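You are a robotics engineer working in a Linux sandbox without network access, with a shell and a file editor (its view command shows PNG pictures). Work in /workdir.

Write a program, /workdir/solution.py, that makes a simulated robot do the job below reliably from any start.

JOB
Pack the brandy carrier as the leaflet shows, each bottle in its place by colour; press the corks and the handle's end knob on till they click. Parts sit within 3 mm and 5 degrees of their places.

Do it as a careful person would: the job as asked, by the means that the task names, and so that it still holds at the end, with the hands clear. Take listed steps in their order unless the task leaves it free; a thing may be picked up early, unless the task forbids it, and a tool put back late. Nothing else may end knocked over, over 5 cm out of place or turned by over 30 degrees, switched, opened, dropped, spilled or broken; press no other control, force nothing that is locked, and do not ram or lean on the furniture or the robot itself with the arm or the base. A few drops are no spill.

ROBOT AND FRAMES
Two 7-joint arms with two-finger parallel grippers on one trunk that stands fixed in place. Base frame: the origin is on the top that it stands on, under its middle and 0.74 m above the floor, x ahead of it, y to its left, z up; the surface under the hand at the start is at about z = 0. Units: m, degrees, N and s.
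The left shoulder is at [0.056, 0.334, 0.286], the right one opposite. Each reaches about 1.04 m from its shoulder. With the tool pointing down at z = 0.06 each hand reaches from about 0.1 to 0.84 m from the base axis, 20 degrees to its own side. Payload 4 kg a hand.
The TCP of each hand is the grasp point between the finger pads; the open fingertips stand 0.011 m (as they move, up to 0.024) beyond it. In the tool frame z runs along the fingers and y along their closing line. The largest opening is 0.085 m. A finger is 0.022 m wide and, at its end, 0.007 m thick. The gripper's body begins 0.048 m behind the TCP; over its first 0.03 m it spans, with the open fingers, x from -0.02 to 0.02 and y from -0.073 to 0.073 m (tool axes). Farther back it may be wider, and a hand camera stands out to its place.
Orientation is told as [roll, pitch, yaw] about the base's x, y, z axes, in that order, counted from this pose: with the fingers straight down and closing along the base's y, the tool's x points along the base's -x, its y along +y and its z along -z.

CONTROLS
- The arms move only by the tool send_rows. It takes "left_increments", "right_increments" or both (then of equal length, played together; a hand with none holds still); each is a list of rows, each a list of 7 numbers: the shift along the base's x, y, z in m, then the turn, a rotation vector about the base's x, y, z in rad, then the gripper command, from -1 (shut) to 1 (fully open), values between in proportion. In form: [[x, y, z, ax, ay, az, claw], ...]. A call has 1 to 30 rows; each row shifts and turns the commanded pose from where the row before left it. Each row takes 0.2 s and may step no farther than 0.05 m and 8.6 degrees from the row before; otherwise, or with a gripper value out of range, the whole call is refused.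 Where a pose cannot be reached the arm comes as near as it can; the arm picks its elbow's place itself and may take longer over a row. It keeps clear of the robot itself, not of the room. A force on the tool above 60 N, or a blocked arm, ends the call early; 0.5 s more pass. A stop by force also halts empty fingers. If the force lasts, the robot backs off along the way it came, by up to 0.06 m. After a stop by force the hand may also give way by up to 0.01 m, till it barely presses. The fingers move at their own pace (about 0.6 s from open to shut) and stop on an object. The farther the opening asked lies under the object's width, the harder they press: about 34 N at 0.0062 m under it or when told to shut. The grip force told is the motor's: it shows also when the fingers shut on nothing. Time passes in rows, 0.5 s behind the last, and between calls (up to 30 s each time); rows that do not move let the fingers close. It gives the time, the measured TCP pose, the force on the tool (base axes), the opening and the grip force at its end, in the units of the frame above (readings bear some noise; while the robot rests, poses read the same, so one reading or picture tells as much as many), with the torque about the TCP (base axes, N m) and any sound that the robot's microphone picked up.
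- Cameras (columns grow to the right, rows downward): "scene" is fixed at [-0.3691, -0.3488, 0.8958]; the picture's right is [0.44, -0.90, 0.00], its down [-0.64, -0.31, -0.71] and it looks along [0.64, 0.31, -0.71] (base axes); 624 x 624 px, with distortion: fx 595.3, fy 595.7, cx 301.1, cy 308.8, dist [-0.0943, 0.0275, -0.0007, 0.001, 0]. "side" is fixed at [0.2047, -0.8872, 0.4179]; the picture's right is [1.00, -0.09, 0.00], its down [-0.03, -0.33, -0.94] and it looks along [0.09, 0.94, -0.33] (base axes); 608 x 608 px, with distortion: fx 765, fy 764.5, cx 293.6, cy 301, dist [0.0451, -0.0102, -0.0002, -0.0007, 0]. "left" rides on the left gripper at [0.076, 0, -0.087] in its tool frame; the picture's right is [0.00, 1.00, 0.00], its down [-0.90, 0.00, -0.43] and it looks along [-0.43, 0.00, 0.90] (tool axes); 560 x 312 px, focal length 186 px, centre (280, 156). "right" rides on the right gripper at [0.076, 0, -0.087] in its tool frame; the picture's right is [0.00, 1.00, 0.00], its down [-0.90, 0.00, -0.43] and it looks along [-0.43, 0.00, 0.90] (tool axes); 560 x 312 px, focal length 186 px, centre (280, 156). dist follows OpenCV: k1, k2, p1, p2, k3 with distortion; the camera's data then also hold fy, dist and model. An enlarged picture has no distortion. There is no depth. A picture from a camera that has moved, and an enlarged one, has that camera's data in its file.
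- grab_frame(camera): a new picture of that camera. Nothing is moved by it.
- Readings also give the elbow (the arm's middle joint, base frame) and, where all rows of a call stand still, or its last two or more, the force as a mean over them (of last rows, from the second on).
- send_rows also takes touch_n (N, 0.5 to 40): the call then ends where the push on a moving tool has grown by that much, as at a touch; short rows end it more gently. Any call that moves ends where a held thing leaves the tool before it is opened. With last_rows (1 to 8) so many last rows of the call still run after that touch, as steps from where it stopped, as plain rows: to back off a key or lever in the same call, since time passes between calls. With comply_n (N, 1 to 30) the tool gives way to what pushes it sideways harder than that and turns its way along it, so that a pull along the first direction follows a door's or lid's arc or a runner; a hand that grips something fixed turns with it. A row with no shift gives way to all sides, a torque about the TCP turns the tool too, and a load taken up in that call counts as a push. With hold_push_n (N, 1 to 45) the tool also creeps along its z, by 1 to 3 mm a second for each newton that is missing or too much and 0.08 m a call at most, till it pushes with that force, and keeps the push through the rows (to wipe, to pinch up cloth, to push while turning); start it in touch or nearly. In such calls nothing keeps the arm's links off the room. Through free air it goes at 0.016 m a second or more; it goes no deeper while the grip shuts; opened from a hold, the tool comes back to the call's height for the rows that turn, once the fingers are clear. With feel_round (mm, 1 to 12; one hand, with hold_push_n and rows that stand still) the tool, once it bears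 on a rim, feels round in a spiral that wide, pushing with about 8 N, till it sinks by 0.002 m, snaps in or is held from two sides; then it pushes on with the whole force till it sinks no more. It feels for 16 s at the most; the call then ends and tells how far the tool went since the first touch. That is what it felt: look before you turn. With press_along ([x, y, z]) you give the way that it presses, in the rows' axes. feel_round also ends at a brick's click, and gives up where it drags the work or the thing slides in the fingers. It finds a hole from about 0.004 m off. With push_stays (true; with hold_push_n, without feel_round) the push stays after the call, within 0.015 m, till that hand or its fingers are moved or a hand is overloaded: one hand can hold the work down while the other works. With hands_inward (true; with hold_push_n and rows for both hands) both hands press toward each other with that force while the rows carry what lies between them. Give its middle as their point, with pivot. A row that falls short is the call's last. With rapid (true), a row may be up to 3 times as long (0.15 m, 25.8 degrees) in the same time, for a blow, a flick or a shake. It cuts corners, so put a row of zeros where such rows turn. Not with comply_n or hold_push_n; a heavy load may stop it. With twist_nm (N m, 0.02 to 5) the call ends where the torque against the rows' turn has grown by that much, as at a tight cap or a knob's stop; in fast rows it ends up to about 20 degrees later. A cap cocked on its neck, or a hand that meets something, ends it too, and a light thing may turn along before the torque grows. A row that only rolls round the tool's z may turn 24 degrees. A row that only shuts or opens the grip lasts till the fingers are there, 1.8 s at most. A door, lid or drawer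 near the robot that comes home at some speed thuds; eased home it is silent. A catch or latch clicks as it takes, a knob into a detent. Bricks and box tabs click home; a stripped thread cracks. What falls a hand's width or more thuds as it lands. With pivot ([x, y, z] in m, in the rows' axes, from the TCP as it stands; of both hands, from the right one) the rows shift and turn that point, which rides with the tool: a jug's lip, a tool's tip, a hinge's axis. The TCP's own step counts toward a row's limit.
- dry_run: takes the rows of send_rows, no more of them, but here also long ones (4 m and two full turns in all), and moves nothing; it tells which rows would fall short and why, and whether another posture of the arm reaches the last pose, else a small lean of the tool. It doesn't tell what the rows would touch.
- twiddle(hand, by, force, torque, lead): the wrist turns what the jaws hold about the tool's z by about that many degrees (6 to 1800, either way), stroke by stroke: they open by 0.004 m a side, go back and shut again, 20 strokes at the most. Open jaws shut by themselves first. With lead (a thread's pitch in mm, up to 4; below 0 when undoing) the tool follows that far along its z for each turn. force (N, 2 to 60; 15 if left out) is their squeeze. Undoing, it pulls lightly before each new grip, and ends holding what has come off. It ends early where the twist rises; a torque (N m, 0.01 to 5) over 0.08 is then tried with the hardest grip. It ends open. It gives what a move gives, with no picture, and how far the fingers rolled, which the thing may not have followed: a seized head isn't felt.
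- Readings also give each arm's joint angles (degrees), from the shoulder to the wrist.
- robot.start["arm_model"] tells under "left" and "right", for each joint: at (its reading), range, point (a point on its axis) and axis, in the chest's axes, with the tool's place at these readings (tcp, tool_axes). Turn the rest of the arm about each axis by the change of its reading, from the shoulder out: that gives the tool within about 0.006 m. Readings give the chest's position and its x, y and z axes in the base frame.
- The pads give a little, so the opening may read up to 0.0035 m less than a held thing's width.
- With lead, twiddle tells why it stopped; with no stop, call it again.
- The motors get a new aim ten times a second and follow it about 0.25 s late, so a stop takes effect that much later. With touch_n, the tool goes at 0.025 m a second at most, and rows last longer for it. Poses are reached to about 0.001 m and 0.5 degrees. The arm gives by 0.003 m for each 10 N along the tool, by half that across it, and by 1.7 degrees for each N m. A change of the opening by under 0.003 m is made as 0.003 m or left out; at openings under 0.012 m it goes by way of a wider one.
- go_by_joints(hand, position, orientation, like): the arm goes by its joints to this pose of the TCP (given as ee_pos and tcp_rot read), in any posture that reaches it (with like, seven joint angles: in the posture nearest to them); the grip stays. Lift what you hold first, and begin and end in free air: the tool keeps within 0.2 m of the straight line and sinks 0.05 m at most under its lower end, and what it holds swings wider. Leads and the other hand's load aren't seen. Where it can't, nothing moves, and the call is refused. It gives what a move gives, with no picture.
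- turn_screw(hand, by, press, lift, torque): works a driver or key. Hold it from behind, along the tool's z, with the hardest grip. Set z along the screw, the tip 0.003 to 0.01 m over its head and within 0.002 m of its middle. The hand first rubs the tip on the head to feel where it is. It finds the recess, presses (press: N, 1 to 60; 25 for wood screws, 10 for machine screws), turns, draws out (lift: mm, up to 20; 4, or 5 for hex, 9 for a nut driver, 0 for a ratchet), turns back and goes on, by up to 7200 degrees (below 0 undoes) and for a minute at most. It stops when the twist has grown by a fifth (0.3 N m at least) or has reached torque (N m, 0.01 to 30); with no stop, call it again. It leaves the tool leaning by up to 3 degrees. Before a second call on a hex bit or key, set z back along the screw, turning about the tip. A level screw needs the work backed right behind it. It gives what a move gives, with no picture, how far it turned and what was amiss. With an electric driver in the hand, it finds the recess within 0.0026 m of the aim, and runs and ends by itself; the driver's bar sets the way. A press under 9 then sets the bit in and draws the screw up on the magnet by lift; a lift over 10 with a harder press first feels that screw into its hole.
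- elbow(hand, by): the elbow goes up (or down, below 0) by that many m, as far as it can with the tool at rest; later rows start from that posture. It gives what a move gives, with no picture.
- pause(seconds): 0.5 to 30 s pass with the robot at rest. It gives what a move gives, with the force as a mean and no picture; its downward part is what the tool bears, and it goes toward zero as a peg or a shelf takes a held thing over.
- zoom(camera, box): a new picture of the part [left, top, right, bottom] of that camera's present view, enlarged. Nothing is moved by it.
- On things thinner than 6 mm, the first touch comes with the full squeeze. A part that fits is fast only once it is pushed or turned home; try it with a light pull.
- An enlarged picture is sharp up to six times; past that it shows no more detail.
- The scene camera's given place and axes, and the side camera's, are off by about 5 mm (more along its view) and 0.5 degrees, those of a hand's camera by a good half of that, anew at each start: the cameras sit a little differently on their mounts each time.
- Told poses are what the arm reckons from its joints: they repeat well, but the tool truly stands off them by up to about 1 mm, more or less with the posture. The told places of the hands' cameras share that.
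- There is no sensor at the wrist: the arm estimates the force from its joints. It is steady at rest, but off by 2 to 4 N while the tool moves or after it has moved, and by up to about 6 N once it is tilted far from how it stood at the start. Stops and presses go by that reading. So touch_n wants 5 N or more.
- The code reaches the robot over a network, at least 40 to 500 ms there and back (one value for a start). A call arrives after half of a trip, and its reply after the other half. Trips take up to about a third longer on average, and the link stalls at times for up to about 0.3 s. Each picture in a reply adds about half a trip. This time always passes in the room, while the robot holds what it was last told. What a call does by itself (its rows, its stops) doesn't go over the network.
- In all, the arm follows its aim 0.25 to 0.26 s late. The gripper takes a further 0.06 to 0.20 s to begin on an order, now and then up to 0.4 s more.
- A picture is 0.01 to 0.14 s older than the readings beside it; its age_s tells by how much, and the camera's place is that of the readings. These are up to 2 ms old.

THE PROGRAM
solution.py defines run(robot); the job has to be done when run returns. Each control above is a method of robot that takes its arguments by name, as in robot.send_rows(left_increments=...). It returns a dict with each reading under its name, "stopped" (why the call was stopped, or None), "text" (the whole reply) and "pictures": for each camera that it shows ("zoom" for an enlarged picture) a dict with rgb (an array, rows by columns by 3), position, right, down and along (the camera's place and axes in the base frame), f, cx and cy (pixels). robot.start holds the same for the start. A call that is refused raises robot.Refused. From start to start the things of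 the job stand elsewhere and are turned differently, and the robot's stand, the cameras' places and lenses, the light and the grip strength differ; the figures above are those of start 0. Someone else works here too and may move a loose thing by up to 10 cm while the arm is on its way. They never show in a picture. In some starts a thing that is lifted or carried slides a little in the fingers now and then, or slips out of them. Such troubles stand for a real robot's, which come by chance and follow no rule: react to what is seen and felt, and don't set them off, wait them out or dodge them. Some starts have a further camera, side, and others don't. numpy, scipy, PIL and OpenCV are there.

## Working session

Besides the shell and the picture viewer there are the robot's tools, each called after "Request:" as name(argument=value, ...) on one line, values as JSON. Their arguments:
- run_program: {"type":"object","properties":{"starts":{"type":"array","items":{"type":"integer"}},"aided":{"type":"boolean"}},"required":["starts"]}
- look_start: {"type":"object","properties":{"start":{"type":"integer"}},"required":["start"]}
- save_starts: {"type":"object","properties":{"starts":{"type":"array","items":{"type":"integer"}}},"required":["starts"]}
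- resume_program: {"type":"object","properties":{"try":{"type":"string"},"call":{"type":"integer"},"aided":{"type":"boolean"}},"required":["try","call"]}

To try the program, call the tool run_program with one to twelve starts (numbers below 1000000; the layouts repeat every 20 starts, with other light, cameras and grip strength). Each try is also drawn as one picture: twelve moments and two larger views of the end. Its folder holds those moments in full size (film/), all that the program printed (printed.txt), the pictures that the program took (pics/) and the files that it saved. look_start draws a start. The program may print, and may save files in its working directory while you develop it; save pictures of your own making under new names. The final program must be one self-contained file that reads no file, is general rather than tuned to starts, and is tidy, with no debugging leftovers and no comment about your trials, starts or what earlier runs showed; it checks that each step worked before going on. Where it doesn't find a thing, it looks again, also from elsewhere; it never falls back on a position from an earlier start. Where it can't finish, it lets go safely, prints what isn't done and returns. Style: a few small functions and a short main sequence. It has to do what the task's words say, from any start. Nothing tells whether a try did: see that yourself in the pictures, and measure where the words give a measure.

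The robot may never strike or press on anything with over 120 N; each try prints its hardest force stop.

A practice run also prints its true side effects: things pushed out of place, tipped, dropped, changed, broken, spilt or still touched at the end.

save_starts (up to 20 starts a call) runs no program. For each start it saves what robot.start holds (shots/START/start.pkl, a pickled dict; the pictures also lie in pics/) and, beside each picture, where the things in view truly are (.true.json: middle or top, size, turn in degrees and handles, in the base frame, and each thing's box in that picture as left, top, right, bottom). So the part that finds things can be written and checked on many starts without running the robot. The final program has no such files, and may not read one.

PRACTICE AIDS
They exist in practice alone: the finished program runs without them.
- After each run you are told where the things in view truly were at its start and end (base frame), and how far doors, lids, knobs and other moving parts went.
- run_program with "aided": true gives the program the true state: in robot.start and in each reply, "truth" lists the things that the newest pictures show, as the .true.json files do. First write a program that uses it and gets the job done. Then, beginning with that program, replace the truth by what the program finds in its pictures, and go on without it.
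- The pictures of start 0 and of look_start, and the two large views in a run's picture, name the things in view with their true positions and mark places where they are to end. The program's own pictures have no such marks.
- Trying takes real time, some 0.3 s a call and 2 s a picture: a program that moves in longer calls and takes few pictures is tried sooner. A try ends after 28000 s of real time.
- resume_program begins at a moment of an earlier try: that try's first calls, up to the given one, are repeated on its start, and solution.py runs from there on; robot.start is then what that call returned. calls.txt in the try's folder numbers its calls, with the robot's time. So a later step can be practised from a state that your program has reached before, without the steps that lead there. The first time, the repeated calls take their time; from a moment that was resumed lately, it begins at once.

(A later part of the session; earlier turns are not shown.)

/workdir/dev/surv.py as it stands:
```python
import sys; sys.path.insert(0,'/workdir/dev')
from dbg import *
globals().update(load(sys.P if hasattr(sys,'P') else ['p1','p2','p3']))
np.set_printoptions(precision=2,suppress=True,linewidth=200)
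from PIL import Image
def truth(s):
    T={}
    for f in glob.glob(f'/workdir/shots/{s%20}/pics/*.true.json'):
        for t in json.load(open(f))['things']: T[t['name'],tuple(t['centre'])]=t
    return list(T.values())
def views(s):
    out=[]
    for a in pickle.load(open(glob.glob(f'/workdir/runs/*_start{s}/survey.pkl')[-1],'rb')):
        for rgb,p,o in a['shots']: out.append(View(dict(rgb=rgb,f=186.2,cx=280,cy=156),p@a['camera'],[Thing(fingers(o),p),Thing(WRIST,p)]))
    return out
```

```bash
cd /workdir; cat src/p7_job.py
```

```text
# ---------------------------------------------------------------- the steps

LOOKOUTS = [(260, 490, 40, 10), (360, 280, 0, 15), (340, 50, -125, 15), (480, 60, -10, 5)]   # left hand: x, y, heading, tilt
FINGERS_BOX = [150, 167, 410, 312]
SHUT_TIPS = grid(np.linspace(-11, 11, 12), (0,), fingertip(0) - np.linspace(0, 16, 9))
TOUCH, PRESS = 7, 36    # N
TRIES = 7


class Job:
    def __init__(self, robot):
        self.robot, self.arms, self.scene = robot, [Arm(robot, "left"), Arm(robot, "right")], Scene()
        self.rounds = 0     # how often it has looked round

    # ---- getting about

    def travel(self, arm, end):
        """Takes the hand over all that is in the way to this pose."""
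        other, change = self.arms[arm is self.arms[0]], difference(arm.pose, end)
        near = length(change[:2]) < 15 and length(change[3:]) < 8
        poses = [end] if near else route(arm, arm.pose, end, self.scene.things(arm.part) + other.hand(), arm.part, arm.hold)
        if poses is None:
            raise Trouble(f"the {arm.side} hand has no clear way")
        arm.move(poses)

    def park(self, but=None):
        for arm in self.arms[::-1]:
            if arm is not but and length(arm.pose[:3, 3] - arm.rest[:3, 3]) > 10:
                self.travel(arm, arm.rest)
                arm.raise_elbow()

    def lookouts(self, arm):
        """Takes the hand to one lookout over the table after the other; each round they lie a little elsewhere."""
        self.park(but=arm)
        aside = (0, 1, -1)[self.rounds % 3]
        for x, y, heading, tilt in LOOKOUTS:
            self.travel(arm, shift(x + 25 * aside, y * arm.sign, 380) @ pointing((heading + 15 * aside) * arm.sign, tilt))
            yield

    def vantages(self, choices):
        """Takes each hand in turn to the easiest of these lists of poses, the better hand first."""
        options = [(*easiest(arm, choices, 85, self.scene.things()), arm) for arm in self.arms]
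        for _, index, arm in sorted((option for option in options if option[1] is not None), key=lambda option: option[0]):
            self.park(but=arm)
            self.travel(arm, choices[index][0])
            yield arm, choices[index]

    # ---- looking

    def get_ready(self, _):
        """Raises the arms, finds how the cameras sit on them, and looks round."""
        for arm in self.arms:
            arm.unwind()
        for arm in self.arms:
            views = []
            for _ in self.lookouts(arm):
                views.append(arm.view(FINGERS_BOX))
                if len(views) > 1 and arm.calibrate(views) > 0.7:
                    break
        self.look_round()

    def look_round(self, but=None):
        views = [arm.view() for arm in self.arms[::-1] for _ in self.lookouts(arm)]
        self.rounds += 1
        self.scene.take_stock(views, but)

    def find_front(self, carrier):
        """Looks at a long side of the carrier to tell its front from its back."""
        eyes = [carrier.pose @ half @ shift(0, -230, 400) for half in HALF_TURNS]
        choices = [[eye @ pointing(heading, 12) @ shift(*-CAMERA[:3, 3])] for eye in eyes for heading in range(-210, 31, 30)]
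        for arm, _ in self.vantages(choices):
            view = arm.look_at(carrier)
            if self.scene.refit(carrier, [view], (5, 5, 1, 0, 0, 3)) and self.scene.face_logo(view):
                return
        raise Trouble("the carrier's logo is not to be seen")

    def examine(self, part):
        """Looks closely, from two sides, where a loose part is thought to be."""
        size = max(length(part.shape.bounds[1] - part.shape.bounds[0]) / 2, 30)
        region, eye = Thing(Shape(boxes=[span(size, size, 20)]), shift(*part.middle())), shift(*part.middle() + (0, 0, 110))
        choices = [[eye @ pointing(heading, tilt) @ shift(0, 40 * side, -size) for side in SIDES]
                   for heading in range(0, 360, 30) for tilt in (-25, -10, 5, 20)]
        for arm, poses in self.vantages(choices):
            views = []
            for pose in poses:
                arm.move([pose])
                views.append(arm.look_at(region))
            return self.scene.recognise(part, views)

    def sight_carrier(self, views):
        if not self.scene.refit(self.scene.carrier, views, (2, 2, 1, 0, 0, 1), (8, 8, 1, 0, 0, 4), least=0.35):
            raise Trouble("the carrier is not where it was")

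    def check(self, part):
        """Looks from just above whether the part sits in its place."""
        arm, tool = part.handler
        self.travel(arm, *raised(part.goal() @ tool, 45))
        if arm.opening < 5:
            arm.grip(35)
        views = [arm.look_at(self.scene.carrier), arm.look_at(part)]
        self.sight_carrier(views)
        arm.lift -= self.scene.carrier.pose[2, 3] / 2
        if not self.scene.refit(part, views, (2, 2, 2, 2, 2, 2), pivot=shift(*part.middle()), least=0.5):
            part.packed = part.clicked
            raise Trouble(f"the {part.name} does not sit in its place")

    # ---- taking and leaving

    def take(self, arm, part, hold):
        """Looks at the part from just above, and grips it."""
        self.park(but=arm)
        arm.grip(hold.width + part.kind.slack)
        arm.raise_elbow()
        for _ in range(3):
            hover, = raised(part.pose @ hold.pose, 45)
            self.travel(arm, hover)
            if not self.scene.refit(part, [arm.look_at(part)], (9, 9, 1, 0, 0, 3), pivot=shift(*part.middle()), least=0.55):
                raise Trouble(f"the {part.name} is not where it was")
            if length((part.pose @ hold.pose - hover)[:2, 3]) < 6:
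                break
        arm.follow(raised(part.pose @ hold.pose, 45, 45, 0), step=5, touch_n=TOUCH)
        off = difference(shift(), inverse(arm.pose) @ part.pose @ hold.pose)
        if length(off[:3]) > 3.5:
            raise Trouble(f"the fingers do not get round the {part.name}")
        arm.grip(0)
        part.home, arm.part, arm.hold = part.pose, part, hold
        arm.grasp = nudge(off * (1, 0, 1, 0, 1, 0)) @ inverse(hold.pose)    # the fingers centre what they close on
        if not arm.grips():
            raise Trouble(f"the fingers missed the {part.name}")

    def release(self, arm):
        arm.part = None
        arm.grip(arm.opening + RELEASE_BY)
        arm.follow(raised(arm.pose, 45), step=15)

    def set_down(self, arm, goal):
        part, end = arm.part, goal @ inverse(arm.grasp)
        self.travel(arm, *raised(end, 30))
        arm.follow(raised(end, -10), step=2, touch_n=TOUCH)
        self.release(arm)
        part.pose = goal if goal is part.home else shift(z=-apply(goal, part.shape.skin(3))[:, 2].min()) @ goal

    def set_up_carrier(self, carrier):
        """Stands the carrier where both hands reach its posts, with its logo toward the robot."""
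        move = Planner(self.scene, self.arms, carrier).move_to(working_spot(self.scene, self.arms))
        self.take(move.arm, carrier, move.hold)
        self.set_down(move.arm, move.goal)
        self.sight_carrier([move.arm.look_at(carrier)])

    def fetch(self, part):
        """Takes the part in a hold that suits its seat, setting it down and taking it anew where that needs it."""
        for _ in range(3):
            if part.pose is None:
                raise Trouble(f"the {part.name} is not to be seen")
            move = Planner(self.scene, self.arms, part).move_to(part.goal())
            self.take(move.arm, part, move.hold)
            if np.allclose(move.goal, part.goal()):
                return move.arm, move.spin
            self.set_down(move.arm, move.goal @ move.spin)
        raise Trouble(f"no hold suits the {part.name}")

    # ---- putting together

    def aim(self, arm, part, place):
        """Brings the part to this place on its base, by pictures of both."""
        scene = self.scene
        for _ in range(4):
            views = [arm.look_at(scene.carrier), arm.look_at(part)]
            self.sight_carrier(views)
            if part.base is not scene.carrier:
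                scene.refit(part.base, views, (1, 1, 0.3, 0, 0, 0))
            if not scene.refit(part, views, (0.5, 0.4, 0.5, 0.4, 0.5, 0.4), (6, 0.4, 6, 0.4, 8, 0.4), pivot=arm.pose):
                raise Trouble(f"the {part.name} has slipped")
            arm.grasp = inverse(arm.pose) @ part.pose
            miss = length(apply(part.pose - part.base.pose @ place, part.shape.bounds)).max()
            arm.move([part.base.pose @ place @ inverse(arm.grasp)], step=10)
            if miss < 4:
                return
        raise Trouble(f"the {part.name} keeps moving")

    def advance(self, arm, part, leg, spin, beyond):
        """Aims the part and takes it along one leg of its way in; where it sticks, tries again a little aside."""
        for aside in (0, 0), (1.5, 0), (-1.5, 0), (0, 1.5), (0, -1.5):
            start, *places = (part.seat @ shift(*aside) @ place @ spin for place in leg)
            arm.move([part.base.pose @ start @ inverse(arm.grasp)], step=5, touch_n=TOUCH)
            self.aim(arm, part, start)
            way = [part.base.pose @ place @ inverse(arm.grasp) for place in places]
            arm.follow([*way[:-1], shift(*beyond * part.way_in()) @ way[-1]], step=2.5, touch_n=TOUCH)
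            if not arm.grips():
                raise Trouble(f"the {part.name} has left the fingers")
            if (way[-1] - arm.pose)[:3, 3] @ part.way_in() < part.kind.short:
                return
        raise Trouble(f"the {part.name} does not go in")

    def insert(self, arm, part, spin):
        """Carries the part over the carrier and puts it in its seat; on trouble it comes back out the same way."""
        def tool(place):
            return part.goal() @ place @ spin @ inverse(arm.grasp)

        kind = part.kind
        self.travel(arm, tool(kind.above))
        self.aim(arm, part, part.seat @ kind.above @ spin)
        if part is self.scene.knob:
            self.poise(self.scene.rod)
        arm.heard = ""
        try:
            for leg in kind.legs:
                self.advance(arm, part, leg, spin, kind.beyond if leg is kind.legs[-1] else 0)
        except Trouble:
            if arm.grips():
                arm.follow([tool(kind.legs[0][0]), tool(kind.above)], step=5)
            raise
        part.packed, part.clicked, part.handler = True, "snap" in arm.heard, (arm, inverse(part.goal()) @ tool(shift()))
        self.release(arm)

    def poise(self, part):
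        """Checks the part, and sets the shut fingers that put it in against its back."""
        self.check(part)
        (arm, tool), way = part.handler, part.way_in()
        arm.grip(0)
        tool = part.goal() @ tool
        tips, ends = apply(tool, SHUT_TIPS), apply(part.goal(), part.shape.bounds * (0, 0, 1))
        tool = shift(*ends[np.argmin(ends @ way)] - tips[tips @ way > np.max(tips @ way) - 1.5].mean(axis=0)) @ tool
        arm.move(raised(shift(*-9 * way) @ tool, 30, 0), step=5, touch_n=TOUCH)
        arm.follow([shift(*-way) @ tool], step=2, touch_n=TOUCH)
        return arm

    def press(self, part):
        """Presses the part on till it clicks; for the knob the other hand backs the rod."""
        backer = self.poise(self.scene.rod) if part is self.scene.knob else None
        arm, way = self.poise(part), part.way_in()
        arm.follow([shift(*28 * way) @ arm.pose], step=2, against=backer, touch_n=PRESS)
        arm.follow([shift(*-30 * way) @ arm.pose], step=5, against=backer)
        part.clicked = "snap" in arm.heard
        if not part.clicked:
            raise Trouble(f"the {part.name} has not clicked")

    def pack(self, part):
        if not part.packed:
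            arm, spin = self.fetch(part)
            self.insert(arm, part, spin)
        if not part.done():
            self.press(part)
        self.check(part)

    # ---- when something goes wrong

    def let_go(self):
        """Puts back what a hand still holds, and takes both hands away."""
        for arm in sorted(self.arms, key=lambda arm: arm.part is not None):
            arm.follow([arm.pose])
            part = arm.part
            if part is None or arm.grips():
                arm.mishaps.append(arm.pose)
            if arm.grips():
                self.set_down(arm, part.home)
            elif part is not None:
                places = [part.home, part.goal()] if part.base else [part.home]
                arm.part, part.pose = None, min(places, key=lambda place: length((place - arm.pose)[:2, 3]))
            arm.grip(arm.opening + RELEASE_BY)
            arm.unwind()

    def recover(self, part):
        """Empties the hands and finds out anew where everything is."""
        self.let_go()
        loose = part.base is not None and not part.packed
        if loose and part.pose is not None:
            self.examine(part)
        lost = part.pose is None
        self.look_round(but=part)
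        if loose and lost and part.pose is not None:
            self.examine(part)

    def persist(self, step, part):
        """Does the step for the part; after trouble it looks again and tries again."""
        for arm in self.arms:
            arm.mishaps.clear()
        for attempt in range(TRIES):
            try:
                if attempt:
                    self.recover(part)
                return step(part)
            except (Trouble, self.robot.Refused) as trouble:
                print(f"Trouble: {trouble}")
        raise Trouble(f"gave up on the {part.name}")


def run(robot):
    job = Job(robot)
    carrier, parts = job.scene.carrier, job.scene.parts
    try:
        for step in job.get_ready, job.find_front, job.set_up_carrier:
            job.persist(step, carrier)
        for part in parts:
            job.persist(job.pack, part)
    except Trouble as trouble:
        print(f"Stopping: {trouble}. Not done:", ", ".join(part.name for part in parts if not part.done()))
    job.let_go()
```

```bash
cd /workdir; cat dev/seg.sh; ls runs/014_start115 | head -80; grep -n -E "TROUBLE|^pack|left the tool" runs/014_start115/log.txt | head -30; dev/seg.sh 014_start115 '^pack right card' 'look_round' 200 | head -70
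```

```text
#!/bin/bash
# seg.sh RUN 'from regex' 'to regex' : part of the log, carrier fits thinned
awk -v a="$2" -v b="$3" '$0~a{f=1} f&&$0~b&&n++>0{exit} f{print; n++}' /workdir/runs/$1/log.txt | sed -E "s/ cpu [0-9.]+//; s/\{'touch_n': ([0-9]+)\}/T\1/; s/ +/ /g; s/\[ /[/g; s/ \]/]/g; s/yaw /y/; s/ share//; s/the force on the tool changed by as much/TOUCH/; s/stopped in row/row/" | cut -c1-${4:-170}
calls.txt
film
film.png
fit005.pkl
fit006.jpg
fit006.pkl
fit007.jpg
fit007.pkl
fit009.jpg
fit009.pkl
fit010.jpg
fit010.pkl
fit012.jpg
fit012.pkl
fit014.jpg
fit014.pkl
fit016.jpg
fit016.pkl
fit018.jpg
fit018.pkl
fit020.jpg
fit020.pkl
fit021.jpg
fit021.pkl
fit022.jpg
fit022.pkl
fit023.jpg
fit023.pkl
fit024.pkl
fit025.pkl
fit026.pkl
fit027.pkl
fit028.pkl
fit029.pkl
log.txt
pics
plan02.pkl
plan03.pkl
plan04.pkl
printed.txt
solution.py
survey01.pkl
survey05.pkl
survey06.pkl
survey07.pkl
survey08.pkl
survey09.pkl
survey10.pkl
48:pack left card
82:pack right card
93:  200.9 r n13  -> [381.9 -73.8 240.6] h0.2 t-15.0 err[  54.7 -112.7    0.2   -0.1    0.     1. ] F[-0.  1.  2.] w0.0 g20 e21  stopped in row 1: the held thing left the tool; the comm heard: thud
94:TROUBLE in insert: the right hand stopped on its way: stopped in row 10 (right hand): the held thing left the tool; the commanded pose is now the measured one
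95:TROUBLE in pack: the right hand stopped on its way: stopped in row 10 (right hand): the held thing left the tool; the commanded pose is now the measured one
124:pack right card
126:TROUBLE in fetch: the right card is not to be seen
127:TROUBLE in pack: the right card is not to be seen
151:pack right card
153:TROUBLE in fetch: the right card is not to be seen
154:TROUBLE in pack: the right card is not to be seen
178:pack right card
180:TROUBLE in fetch: the right card is not to be seen
181:TROUBLE in pack: the right card is not to be seen
205:pack right card
207:TROUBLE in fetch: the right card is not to be seen
208:TROUBLE in pack: the right card is not to be seen
232:pack right card
234:TROUBLE in fetch: the right card is not to be seen
235:TROUBLE in pack: the right card is not to be seen
259:pack right card
261:TROUBLE in fetch: the right card is not to be seen
262:TROUBLE in pack: the right card is not to be seen
pack right card
fetch right card
move_to 
 plan4 right pick [391.3 -122. 59.9] h0.0 t-15.0 put [327.1 38.9 64.6] h-0.8 t-15.0 c3.3
take right right card 
 190.0 r n1 -> [325. 83.4 109.9] h-0.1 t-15.0 err[-0.6 -0.7 0.4 0.1 0.2 0.1] F[-2. 0. 0.] w26.8 g0 e33 
 194.2 r n13 -> [391.1 -122.1 104.8] h-0.2 t-15.1 err[-0.1 -0.1 -0.2 -0.1 0.1 -0.2] F[-1. 0. 0.] w26.8 g0 e23 
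 fit22 right card 0.93 d[3.17 -2.47 0.8 0. 0. 0.06] at [370.17 -124.47 4.8] y0.1
 197.3 r n3 T7 -> [394.5 -124. 60.6] h0.3 t-15.0 err[0.1 0.4 -0.1 -0.1 -0. 0.3] F[-1. 1. 1.] w26.8 g0 e25 
 198.4 r n1 -> [394.5 -124. 60.6] h0.3 t-15.0 err[0. 0. 0. 0. 0. 0.] F[-1. 0. 1.] w2.9 g20 e25 
insert right right card 
 200.9 r n13 -> [381.9 -73.8 240.6] h0.2 t-15.0 err[54.7 -112.7 0.2 -0.1 0. 1.] F[-0. 1. 2.] w0.0 g20 e21 row 1: the held thing left the tool; the comm heard: thud
TROUBLE in insert: the right hand stopped on its way: row 10 (right hand): the held thing left the tool; the commanded pose is now the measured one
TROUBLE in pack: the right hand stopped on its way: row 10 (right hand): the held thing left the tool; the commanded pose is now the measured one
recover right card
let_go
 201.7 l n1 -> [259.9 489.2 378.9] h40.2 t10.1 err[0. 0.2 0. -0.1 0.1 -0.] F[0. 0. -1.] w17.5 g0 e77 
 202.7 l n1 -> [259.9 489.2 378.8] h40.2 t10.1 err[0. 0. -0.1 0. 0. 0.] F[0. 0. -1.] w27.6 g0 e77 
unwind
 203.4 l n1 -> [259.8 489.5 380.] h40.2 t10.1 err[-0.1 0.3 -0. 0. 0. 0.] F[-0. 0. -1.] w27.6 g0 e77 
 206.5 r n1 -> [381.9 -73.8 240.6] h0.2 t-15.0 err[0. 0. 0. 0.1 0. -0.] F[-0. 1. 2.] w0.0 g20 e22 
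 207.5 r n1 -> [381.9 -73.8 240.6] h0.2 t-15.0 err[0. 0. 0. 0. 0. 0.] F[-1. 1. 2.] w10.0 g0 e22 
unwind
 208.9 r n1 -> [382. -74.5 380.6] h0.2 t-14.8 err[0.1 -0.7 0.6 0.1 -0.2 -0.] F[-2. 1. 0.] w10.0 g0 e18 
examine right card
 220.9 r n31 -> [358.2 -85.7 189.] h30.0 t-10.2 err[0.6 -0.2 0.2 -0.4 -0. -0.] F[0. -0. 0.] w10.0 g0 e78 
 221.7 r n1 -> [358.2 -86. 189.3] h29.9 t-9.8 err[0.6 -0.5 0.5 0.1 -0.2 -0.1] F[0. 0. -0.] w10.0 g0 e78 
 223.0 r n1 -> [396.7 -154.9 188.5] h29.9 t-9.8 err[-0.9 -0.1 -0.3 0.2 -0.1 -0.1] F[-1. 0. 1.] w10.0 g0 e77 
 fit23 recognise right card [(0.39, 3, 129, [376.0, -116.0, -3.0])]
```

View /workdir/runs/014_start115/film.png

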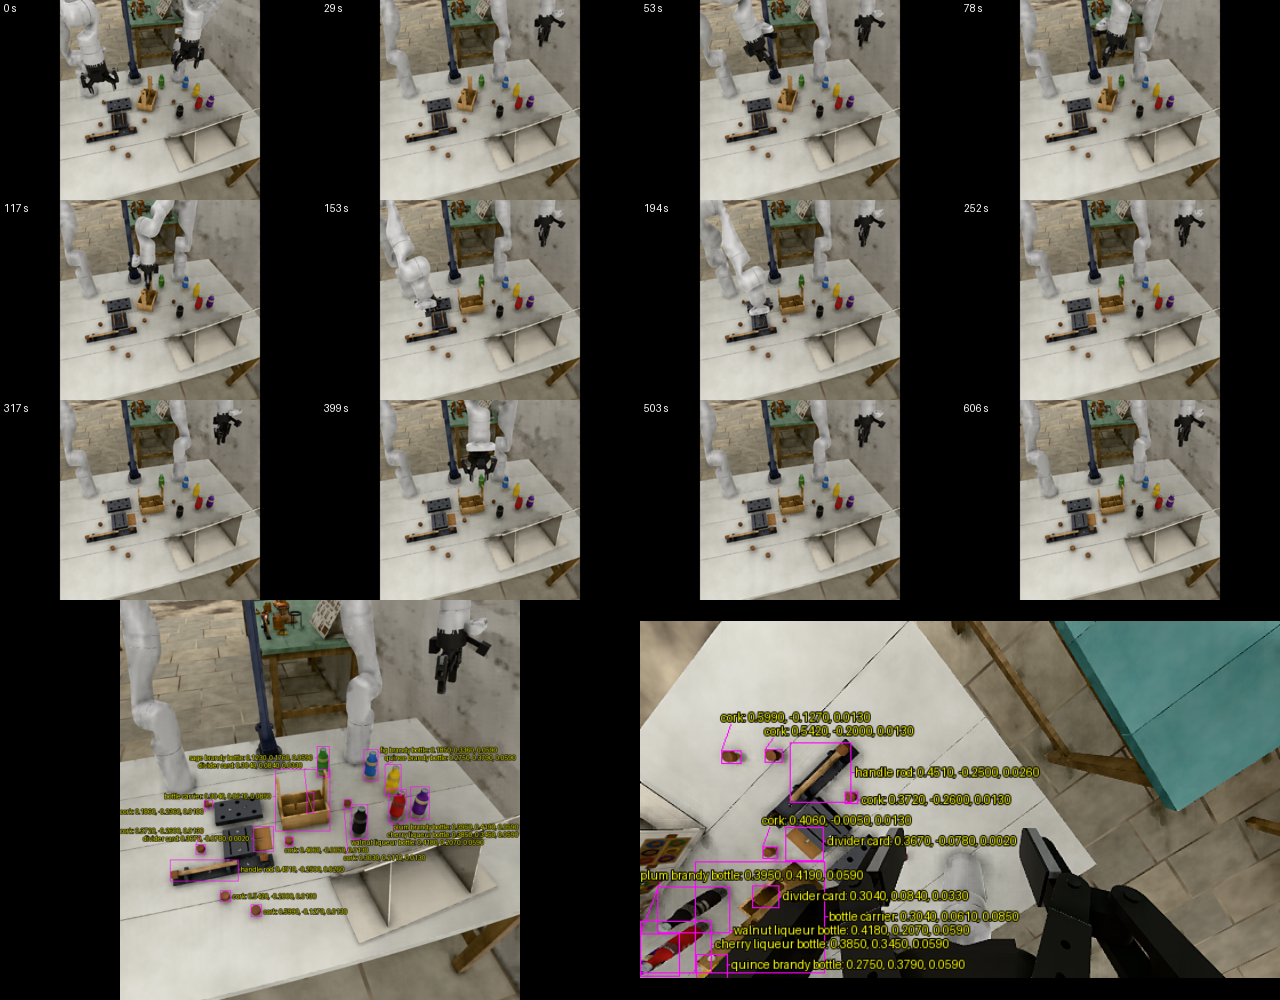

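```bash
cd /workdir; for r in 116 118 101 108 110 107; do echo "== $r"; grep -n -B5 -m2 -E "TROUBLE in (check|insert|take|set_up|advance|press|poise)" runs/014_start$r/log.txt | sed -E "s/ cpu [0-9.]+//; s/ +/ /g" | cut -c1-170; done
```

```text
== 116
35-take left carrier 
36- 129.7 r n25 -> [ 260. -490.8 379.8] h-39.7 t10.0 err[-0. -0.8 -0.2 0.2 -0.1 0.3] F[1. 1. 1.] w85.3 g0 e48 
37- 131.0 l n1 -> [259.9 489.4 380. ] h40.1 t10.1 err[ 0. 0. -0.1 0. 0. 0. ] F[-0. 0. 1.] w32.0 g0 e49 
38- 139.2 l n31 -> [406.9 39. 212. ] h-26.9 t0.2 err[-0.1 0.7 0.3 0.1 -0.3 0.2] F[-1. -1. 1.] w32.0 g0 e33 
39- fit7 carrier share 0.11 d[-10.77 10.08 0.18 0. 0. 0.16] at [364.43 -14. 0.41] yaw -116.9
40:TROUBLE in take: the carrier is not where it was
41:TROUBLE in set_up_carrier: the carrier is not where it was
== 118
34-take right carrier 
35- 118.9 l n31 -> [259.6 489.8 379.7] h39.8 t10.0 err[-0.4 -0.2 -0.3 -0.1 -0.1 -0.2] F[ 1. -1. -0.] w85.1 g0 e62 
36- 120.2 r n1 -> [ 260.2 -490.2 380. ] h-40.1 t10.1 err[ 0. -0.1 0.8 0.1 -0.1 -0.4] F[ 1. -1. 0.] w32.5 g0 e48 
37- 127.8 r n28 -> [435.2 -88.6 210.9] h93.4 t-0.0 err[-0.4 -0.2 -0.4 -0. 0.2 -0. ] F[ 0. -1. 0.] w32.5 g0 e41 
38- fit7 carrier share 0.11 d[ 0.19 9.89 -0.2 0. 0. 0.45] at [365.94 -82.62 -0.47] yaw 3.9
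39:TROUBLE in take: the carrier is not where it was
40:TROUBLE in set_up_carrier: the carrier is not where it was
== 101
624- 1030.0 r n1 -> [ 286.2 -207.3 211.7] h269.6 t-20.0 err[-0.2 0.5 0.3 -0.1 -0.2 -0.1] F[ 3. 1. -0.] w21.8 g36 e12 
625-advance right handle rod 
626- 1032.7 r n1 {'touch_n': 7} -> [ 286.4 -208.6 168.2] h269.6 t-20.0 err[ 0. -0.8 -0.2 -0.1 -0.1 -0.1] F[2. 1. 1.] w21.8 g37 e6 
627- fit213 carrier share 0.34 d[ 0.03 0.05 0.08 0. 0. -0.1 ] at [286.29 58.17 0.18] yaw -90.1
628- fit214 carrier share 0.38 d[ 2.52 -3.43 0.35 0. 0. 2.6 ] at [282.81 55.68 0.45] yaw -87.4
629:TROUBLE in advance: the carrier is not where it was
630- 1038.0 r n2 -> [ 286.1 -208.2 212. ] h269.6 t-20.0 err[-0.3 -0.3 0.6 -0.1 0.4 -0.1] F[ 3. 1. -1.] w21.8 g36 e11 
631:TROUBLE in insert: the carrier is not where it was
== 108
34- plan2 right pick [292.8 51.5 166.5] h166.6 t0.0 put [ 520. -130. 166.5] h0.0 t0.0 c0.6
35-take right carrier 
36- 121.3 r n1 -> [447.3 -86.5 299.3] h16.5 t12.2 err[ 0.1 -0.1 0. -0. 0. -0.1] F[-0. -1. -0.] w32.4 g0 e27 
37- 127.3 r n25 -> [293.6 51.4 211.4] h166.4 t0.1 err[ 0.8 -0. -0. -0.1 0.1 -0.2] F[-1. -0. 0.] w32.4 g0 e148 
38- fit7 carrier share 0.26 d[ 3.63 4.52 0.06 0. 0. -0.04] at [280.17 -12.12 0.05] yaw 76.5
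39:TROUBLE in take: the carrier is not where it was
40:TROUBLE in set_up_carrier: the carrier is not where it was
== 110
421- 678.0 r n1 -> [525.4 -0.3 195.9] h45.2 t-0.1 err[ 0. 0. 0. 0. 0. -0.1] F[2. 2. 1.] w48.0 g0 e23 
422- 681.8 r n13 -> [ 290. -122. 82.7] h44.7 t-10.3 err[-0.3 -0.2 -0.4 -0. 0.4 -0.3] F[2. 1. 0.] w48.0 g0 e30 
423- fit140 blue bottle's cork share 0.86 d[-0.16 -0.17 0.04 0. 0. 0.06] at [ 287.84 -124.17 0.04] yaw 0.1
424- 685.3 r n3 {'touch_n': 7} -> [ 290.5 -122.1 38.7] h45.2 t-10.0 err[ 0.4 -0.2 0.5 -0.1 -0.1 0.2] F[1. 0. 1.] w48.0 g0 e29 
425- 686.7 r n1 -> [ 290.7 -121.4 38.5] h45.2 t-10.0 err[ 0.2 0.7 -0.2 0. 0. 0. ] F[ 2. 1. -0.] w0.0 g24 e30 
426:TROUBLE in take: the fingers missed the blue bottle's cork
--
612- plan18 left pick [ 388.2 -142.5 31.4] h240.0 t0.0 put [325.3 -5.3 34.4] h-45.0 t0.0 c9.0
613-take left green bottle's cork 
614- 990.1 l n1 -> [481.3 -0.2 195.1] h-44.9 t-0.0 err[-0.1 -0.1 0. 0. 0.1 -0.1] F[ 0. -0. 0.] w48.0 g0 e21 
615- 995.7 l n13 -> [ 388.3 -142.5 76. ] h240.1 t-0.0 err[ 0.1 -0. -0.3 0. -0. 0.1] F[-1. 0. 0.] w48.0 g0 e70 
616- fit195 green bottle's cork share 0.17 d[-5.22 -1.25 -0.04 0. 0. -0.46] at [ 393.12 -126.47 11.81] yaw -120.5
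617:TROUBLE in take: the green bottle's cork is not where it was
== 107
419- 756.8 r n1 -> [429. -17.9 196.9] h44.7 t-1.9 err[ 0. 0. -0.1 0. 0.1 0. ] F[-0. -0. -2.] w48.0 g0 e35 
420- 762.2 r n19 -> [ 423.4 -360. 83.8] h0.2 t-10.1 err[ 0.2 -0. 0.7 0.1 0.1 0.2] F[-0. -2. -0.] w48.0 g0 e2 
421- fit140 blue bottle's cork share 0.94 d[-0.28 -0.15 -0.01 0. 0. -0.07] at [ 419.72 -360.15 -0.01] yaw -0.1
422- 766.5 r n3 {'touch_n': 7} -> [ 422.8 -360. 37.8] h-0.2 t-10.2 err[-0.1 0.1 -0.3 -0.1 0.2 -0.1] F[-1. -2. 1.] w48.0 g0 e3 
423- 768.2 r n1 -> [ 422.7 -360.1 37.8] h-0.2 t-10.2 err[-0.1 -0.1 0. 0. 0. 0. ] F[-1. -2. 1.] w0.0 g23 e3 
424:TROUBLE in take: the fingers missed the blue bottle's cork
--
611-take right green bottle's cork 
612- 1117.5 l n34 -> [259.6 489.5 379.4] h40.2 t10.2 err[-0.4 -0.5 -0.6 0.1 -0.2 0.2] F[-0. 0. 1.] w34.8 g0 e74 
613- 1118.9 r n1 -> [ 259.2 -490.3 380. ] h-40.2 t10.1 err[ 0.1 0. -0.3 -0. 0.1 -0. ] F[-1. -0. -1.] w48.0 g0 e52 
614- 1124.5 r n16 -> [ 463.5 -445.2 82.9] h-15.2 t-10.1 err[ 0.4 -0.4 -0.2 0. 0.1 -0.2] F[ 0. -2. 0.] w48.0 g0 e26 
615- fit195 green bottle's cork share 0.33 d[ 4.85 -4.33 -0. 0. 0. 0.1 ] at [ 464.85 -448.33 -0. ] yaw 0.1
616:TROUBLE in take: the green bottle's cork is not where it was
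```

```bash
cd /workdir; cat tmp/plan_all.txt | cut -c1-200 | tail -40; cat tmp/rand_a.txt | grep -B1 FAIL; tail -1 tmp/rand_a.txt; grep -n -B8 -A3 "left the tool" runs/014_start118/log.txt | head -14| sed -E "s/ cpu [0-9.]+//; s/ +/ /g" | cut -c1-190
```

```text
start 0
  total 27s
start 1
  total 30s
start 2
  total 30s
start 3
  total 25s
start 4
  total 28s
start 5
  total 28s
start 6
  total 24s
start 7
  total 30s
start 8
  total 26s
start 9
  total 31s
start 10
  total 52s
start 11
  total 103s
start 12
  total 118s
start 13
  total 342s
start 14
  total 91s
start 15
  total 75s
start 16
  total 53s
start 17
  total 68s
start 18
  total 112s
rand 5
  FAIL there is no room to move the red bottle's cork
rand 39
549-take left yellow bottle's cork 
550- 849.5 r n34 -> [ 259.5 -489.7 380.1] h-40.0 t9.7 err[-0.5 0.3 0.1 0.2 0.2 -0. ] F[ 1. -1. -1.] w34.8 g0 e63 
551- 850.5 l n1 -> [260.4 490.2 379.2] h40.2 t10.0 err[-0.2 0.1 -0.9 -0.1 0.1 0. ] F[-0. 1. -0.] w48.1 g0 e2 
552- 861.6 l n43 -> [ 120.7 -227.3 83. ] h44.8 t-20.0 err[ 0.1 0. -0.1 -0.1 -0.1 -0.2] F[-1. -0. 1.] w48.1 g0 e95 
553- fit176 yellow bottle's cork share 0.86 d[ 1.21 0.98 -0.06 0. 0. 0.1 ] at [ 117.21 -231.02 -0.06] yaw 0.1
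554- 865.0 l n3 {'touch_n': 7} -> [ 121.4 -225.9 38.5] h45.3 t-19.9 err[-0.5 0.4 0.4 0.3 0.1 0.2] F[-2. -2. 1.] w48.1 g0 e96 
555- 866.1 l n1 -> [ 121.5 -225.9 38.6] h45.3 t-19.9 err[0.1 0. 0.1 0. 0. 0. ] F[-1. -2. 1.] w23.9 g42 e96 
556-insert left yellow bottle's cork 
557: 869.0 l n34 -> [ 127.5 -172.5 222.8] h16.7 t-20.1 err[-329.3 -188.3 -0. 0. 0.5 151.6] F[1. 1. 1.] w0.0 g35 e109 stopped in row 1: the held thing left the tool; the comm heard: thud
558:TROUBLE in insert: the left hand stopped on its way: stopped in row 12 (left hand): the held thing left the tool; the commanded pose is now the measured one
559:TROUBLE in pack: the left hand stopped on its way: stopped in row 12 (left hand): the held thing left the tool; the commanded pose is now the measured one
560-recover yellow bottle's cork
561-let_go
562- 869.8 r n1 -> [ 259.9 -489.8 380. ] h-40.0 t9.6 err[ 0.4 -0.1 -0.1 0.1 0.1 0. ] F[ 1. -1. -1.] w34.8 g0 e63 
```

```bash
cd /workdir; ls runs/014_start101/fit21[0-9].jpg; grep -h "carrier share" runs/014_start1*/log.txt | awk '{print $4}' | sort -n | awk '{a[NR]=$1} END{for(i=1;i<=40;i++) printf "%s ", a[i]; print "\nmedian", a[int(NR/2)], NR}'; cat dev/fits.py
```

```text
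runs/014_start101/fit210.jpg
runs/014_start101/fit212.jpg
runs/014_start101/fit214.jpg
runs/014_start101/fit215.jpg
runs/014_start101/fit217.jpg
runs/014_start101/fit219.jpg
0.11 0.11 0.26 0.32 0.33 0.34 0.35 0.37 0.37 0.37 0.37 0.38 0.38 0.39 0.39 0.40 0.40 0.40 0.40 0.40 0.42 0.42 0.43 0.43 0.45 0.45 0.45 0.45 0.45 0.45 0.46 0.46 0.46 0.47 0.47 0.48 0.48 0.48 0.48 0.49 
median 0.76 1412
import sys; sys.P=getattr(sys,'P',['p1','p2','p3','p4','p5','p6','p7'])
sys.path.insert(0,'/workdir/dev')
from surv import *
def mkviews(vs):
    out=[]
    for png,pose,f,c,hand in vs:
        h=[]
        for y0,hp in hand:
            h=[Thing(fingers(2*(-y0-7)),hp),Thing(WRIST,hp)]
        out.append(View(dict(rgb=cv2.imdecode(png,1),f=f,cx=c[0]+.5,cy=c[1]+.5),pose,h))
    return out
def loadfit(run,n):
    d=pickle.load(open(f'/workdir/runs/{run}/fit{n:03d}.pkl','rb')); d['views']=mkviews(d['views']); return d
def overlay(views,thing,others=(),k=2):
    ims=[]
    for v in views:
        im=cv2.resize(v.rgb,None,fx=k,fy=k,interpolation=cv2.INTER_CUBIC); tr=Trace(v,thing,others)
        for x,y in (tr.project(thing.pose)+.5)*k-.5: cv2.circle(im,(int(x*16),int(y*16)),14,(0,255,255),-1,cv2.LINE_AA,4)
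        ims.append(im[...,::-1])
    return ims
```

View /workdir/runs/014_start101/fit214.jpg

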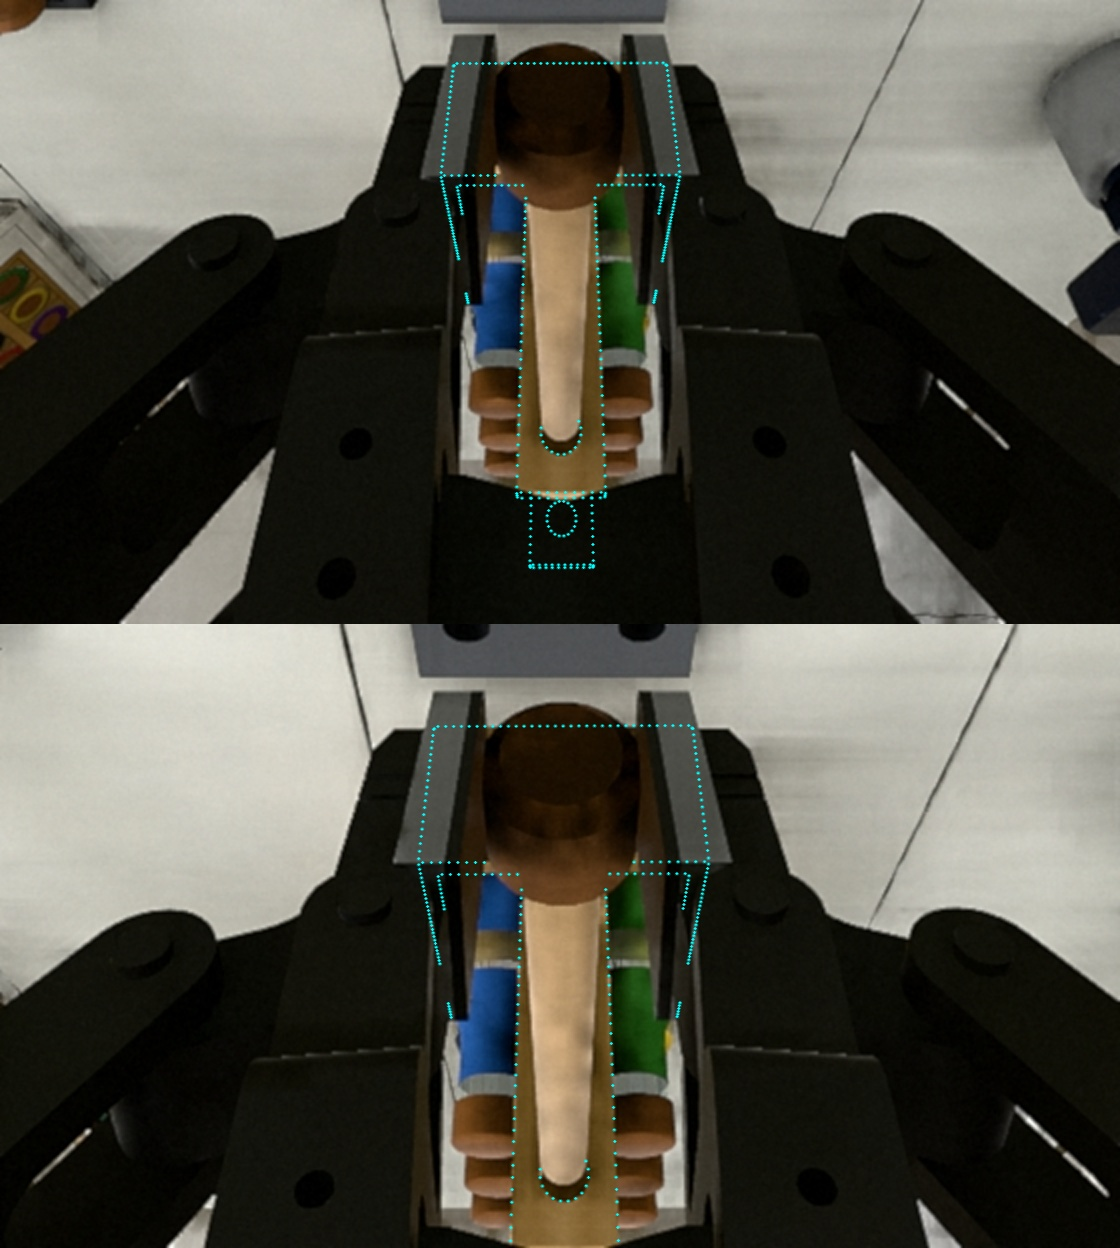

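```bash
cd /workdir; for f in runs/0{09,10,11,12,14}*/log.txt; do awk -v f=$f '/^(pack|take|set_up)/{p=$0} /left the tool/ && !/TROUBLE/{print f, "|", p, "|", substr($0,1,60)}' $f; done | sed 's/runs.//; s/.log.txt//' ; grep -A28 "left the tool" runs/014_start105/log.txt | grep -E "recognise|stock|plan" | cut -c1-220| head; grep -A60 "left the tool" runs/014_start109/log.txt | grep -E "recognise|stock|plan" | cut -c1-220 | head -4; grep -A400 "left the tool" runs/014_start118/log.txt | grep -E "recognise|stock|plan|^pack" | cut -c1-420 | head -12
```

```text
009_start1 | take right red bottle's cork  |   472.1 r n19  -> [ 382.  -190.7  220.3] h2.0 t-9.9 err[  78
010_start4 | take left card  |   128.0 l n24  -> [ 390.3 -124.9  162.5] h179.8 t-24.9 err[ 
010_start4 | take left knob  |   910.8 l n31  -> [501.3 -34.  102.7] h-88.6 t-0.4 err[ 241.
011_start12 | take left purple bottle's cork  |   1015.0 l n37  -> [  93.6 -181.6  260.7] h33.9 t-19.9 err[-
011_start5 | take left black bottle  |   522.7 l n13  -> [425.6 151.3 222.5] h-29.7 t0.1 err[133.  
011_start5 | take left purple bottle  |   682.9 l n25  -> [354.1 329.7 231.1] h0.2 t-9.8 err[110.2 1
012_start19 | take left black bottle  |   293.4 l n13  -> [415.1 252.8 214. ] h-15.1 t0.4 err[ -9.4 
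012_start35 | take right left card  |   160.5 r n28  -> [341.9  -9.8 239.6] h107.1 t3.9 err[ 38.1 
014_start105 | take left black bottle  |   357.6 l n13  -> [425.  154.3 216.4] h-74.9 t10.2 err[-120.
014_start109 | take right right card  |   225.2 r n13  -> [ 443.7 -275.5  164.8] h0.1 t-14.7 err[  1
014_start115 | take right right card  |   200.9 r n13  -> [381.9 -73.8 240.6] h0.2 t-15.0 err[  54.7
014_start118 | take left yellow bottle's cork  |   869.0 l n34  -> [ 127.5 -172.5  222.8] h16.7 t-20.1 err[-3
  fit47 recognise black bottle [(0.67, 0, -125, [426.0, 152.0, 1.0]), (0.66, 0, 0, [426.0, 151.0, 0.0]), (0.22, 90, 11, [374.0, 145.0, 20.0]), (0.18, 90, -180, [495.0, 154.0, 20.0])] cpu 7
take_stock  black bottle
  fit23 recognise right card [(0.98, 1, -175, [421.0, -275.0, 5.0])] cpu 0
take_stock  right card
  stock5 [('carrier', [401.0, -79.0], 0), ('left card', [401.0, -57.0], 0), ('right card', [421.0, -275.0], 1), ('red bottle', [468.0, 132.0], 0), ('black bottle', [428.0, 60.0], 0), ('blue bottle', [128.0, 4.0], 0), ('p
  plan6 right pick [ 444.8 -275.4   61.7] h-0.0 t-14.2 put [ 424.8 -102.4   63.9] h-1.0 t-15.0 c3.3 cpu 0.4
  fit177 recognise yellow bottle's cork [(0.21, 90, 2, [105.0, -240.0, 12.0]), (0.2, 90, 2, [105.0, -241.0, 12.0]), (0.15, 64, 108, [127.0, -257.0, 4.0]), (0.12, 64, 179, [147.0, -249.0, 5.0])] cpu 14
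take_stock  yellow bottle's cork
  stock18 [('carrier', [483.0, 20.0], 0), ('left card', [484.0, 42.0], 0), ('right card', [483.0, -3.0], 0), ('red bottle', [506.0, 65.0], 0), ('black bottle', [506.0, 20.0], 0), ('blue bottle', [506.0, -25.0], 0), ('purple bottle', [461.0, 65.0], 0), ('yellow bottle', [461.0, 20.0], 0), ('green bottle', [461.0, -25.0], 0), ("red bottle's cork", [506.0, 65.0], 0), ("black bottle's cork", [506.0, 20.0], 0), ("blue bot
  fit179 recognise yellow bottle's cork [(0.88, 0, -58, [258.0, -37.0, -1.0]), (0.87, 0, 0, [258.0, -37.0, -1.0]), (0.33, 64, 41, [242.0, -51.0, 5.0]), (0.32, 64, 77, [253.0, -58.0, 5.0])] cpu 14
pack yellow bottle's cork
  plan19 left pick [258.  -37.5  36.6] h-60.0 t-0.4 put [460.9  19.8 151. ] h-45.3 t0.0 c1.1 cpu 3.9
pack green bottle's cork
take_stock  green bottle's cork
  stock20 [('carrier', [483.0, 20.0], 0), ('left card', [484.0, 42.0], 0), ('right card', [483.0, -3.0], 0), ('red bottle', [506.0, 64.0], 0), ('black bottle', [506.0, 19.0], 0), ('blue bottle', [506.0, -26.0], 0), ('purple bottle', [461.0, 65.0], 0), ('yellow bottle', [461.0, 20.0], 0), ('green bottle', [461.0, -25.0], 0), ("red bottle's cork", [506.0, 64.0], 0), ("black bottle's cork", [506.0, 19.0], 0), ("blue bot
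pack green bottle's cork
take_stock  green bottle's cork
  stock22 [('carrier', [483.0, 20.0], 0), ('left card', [483.0, 42.0], 0), ('right card', [483.0, -3.0], 0), ('red bottle', [506.0, 65.0], 0), ('black bottle', [506.0, 20.0], 0), ('blue bottle', [506.0, -25.0], 0), ('purple bottle', [461.0, 65.0], 0), ('yellow bottle', [461.0, 20.0], 0), ('green bottle', [461.0, -25.0], 0), ("red bottle's cork", [506.0, 65.0], 0), ("black bottle's cork", [506.0, 20.0], 0), ("blue bot
```

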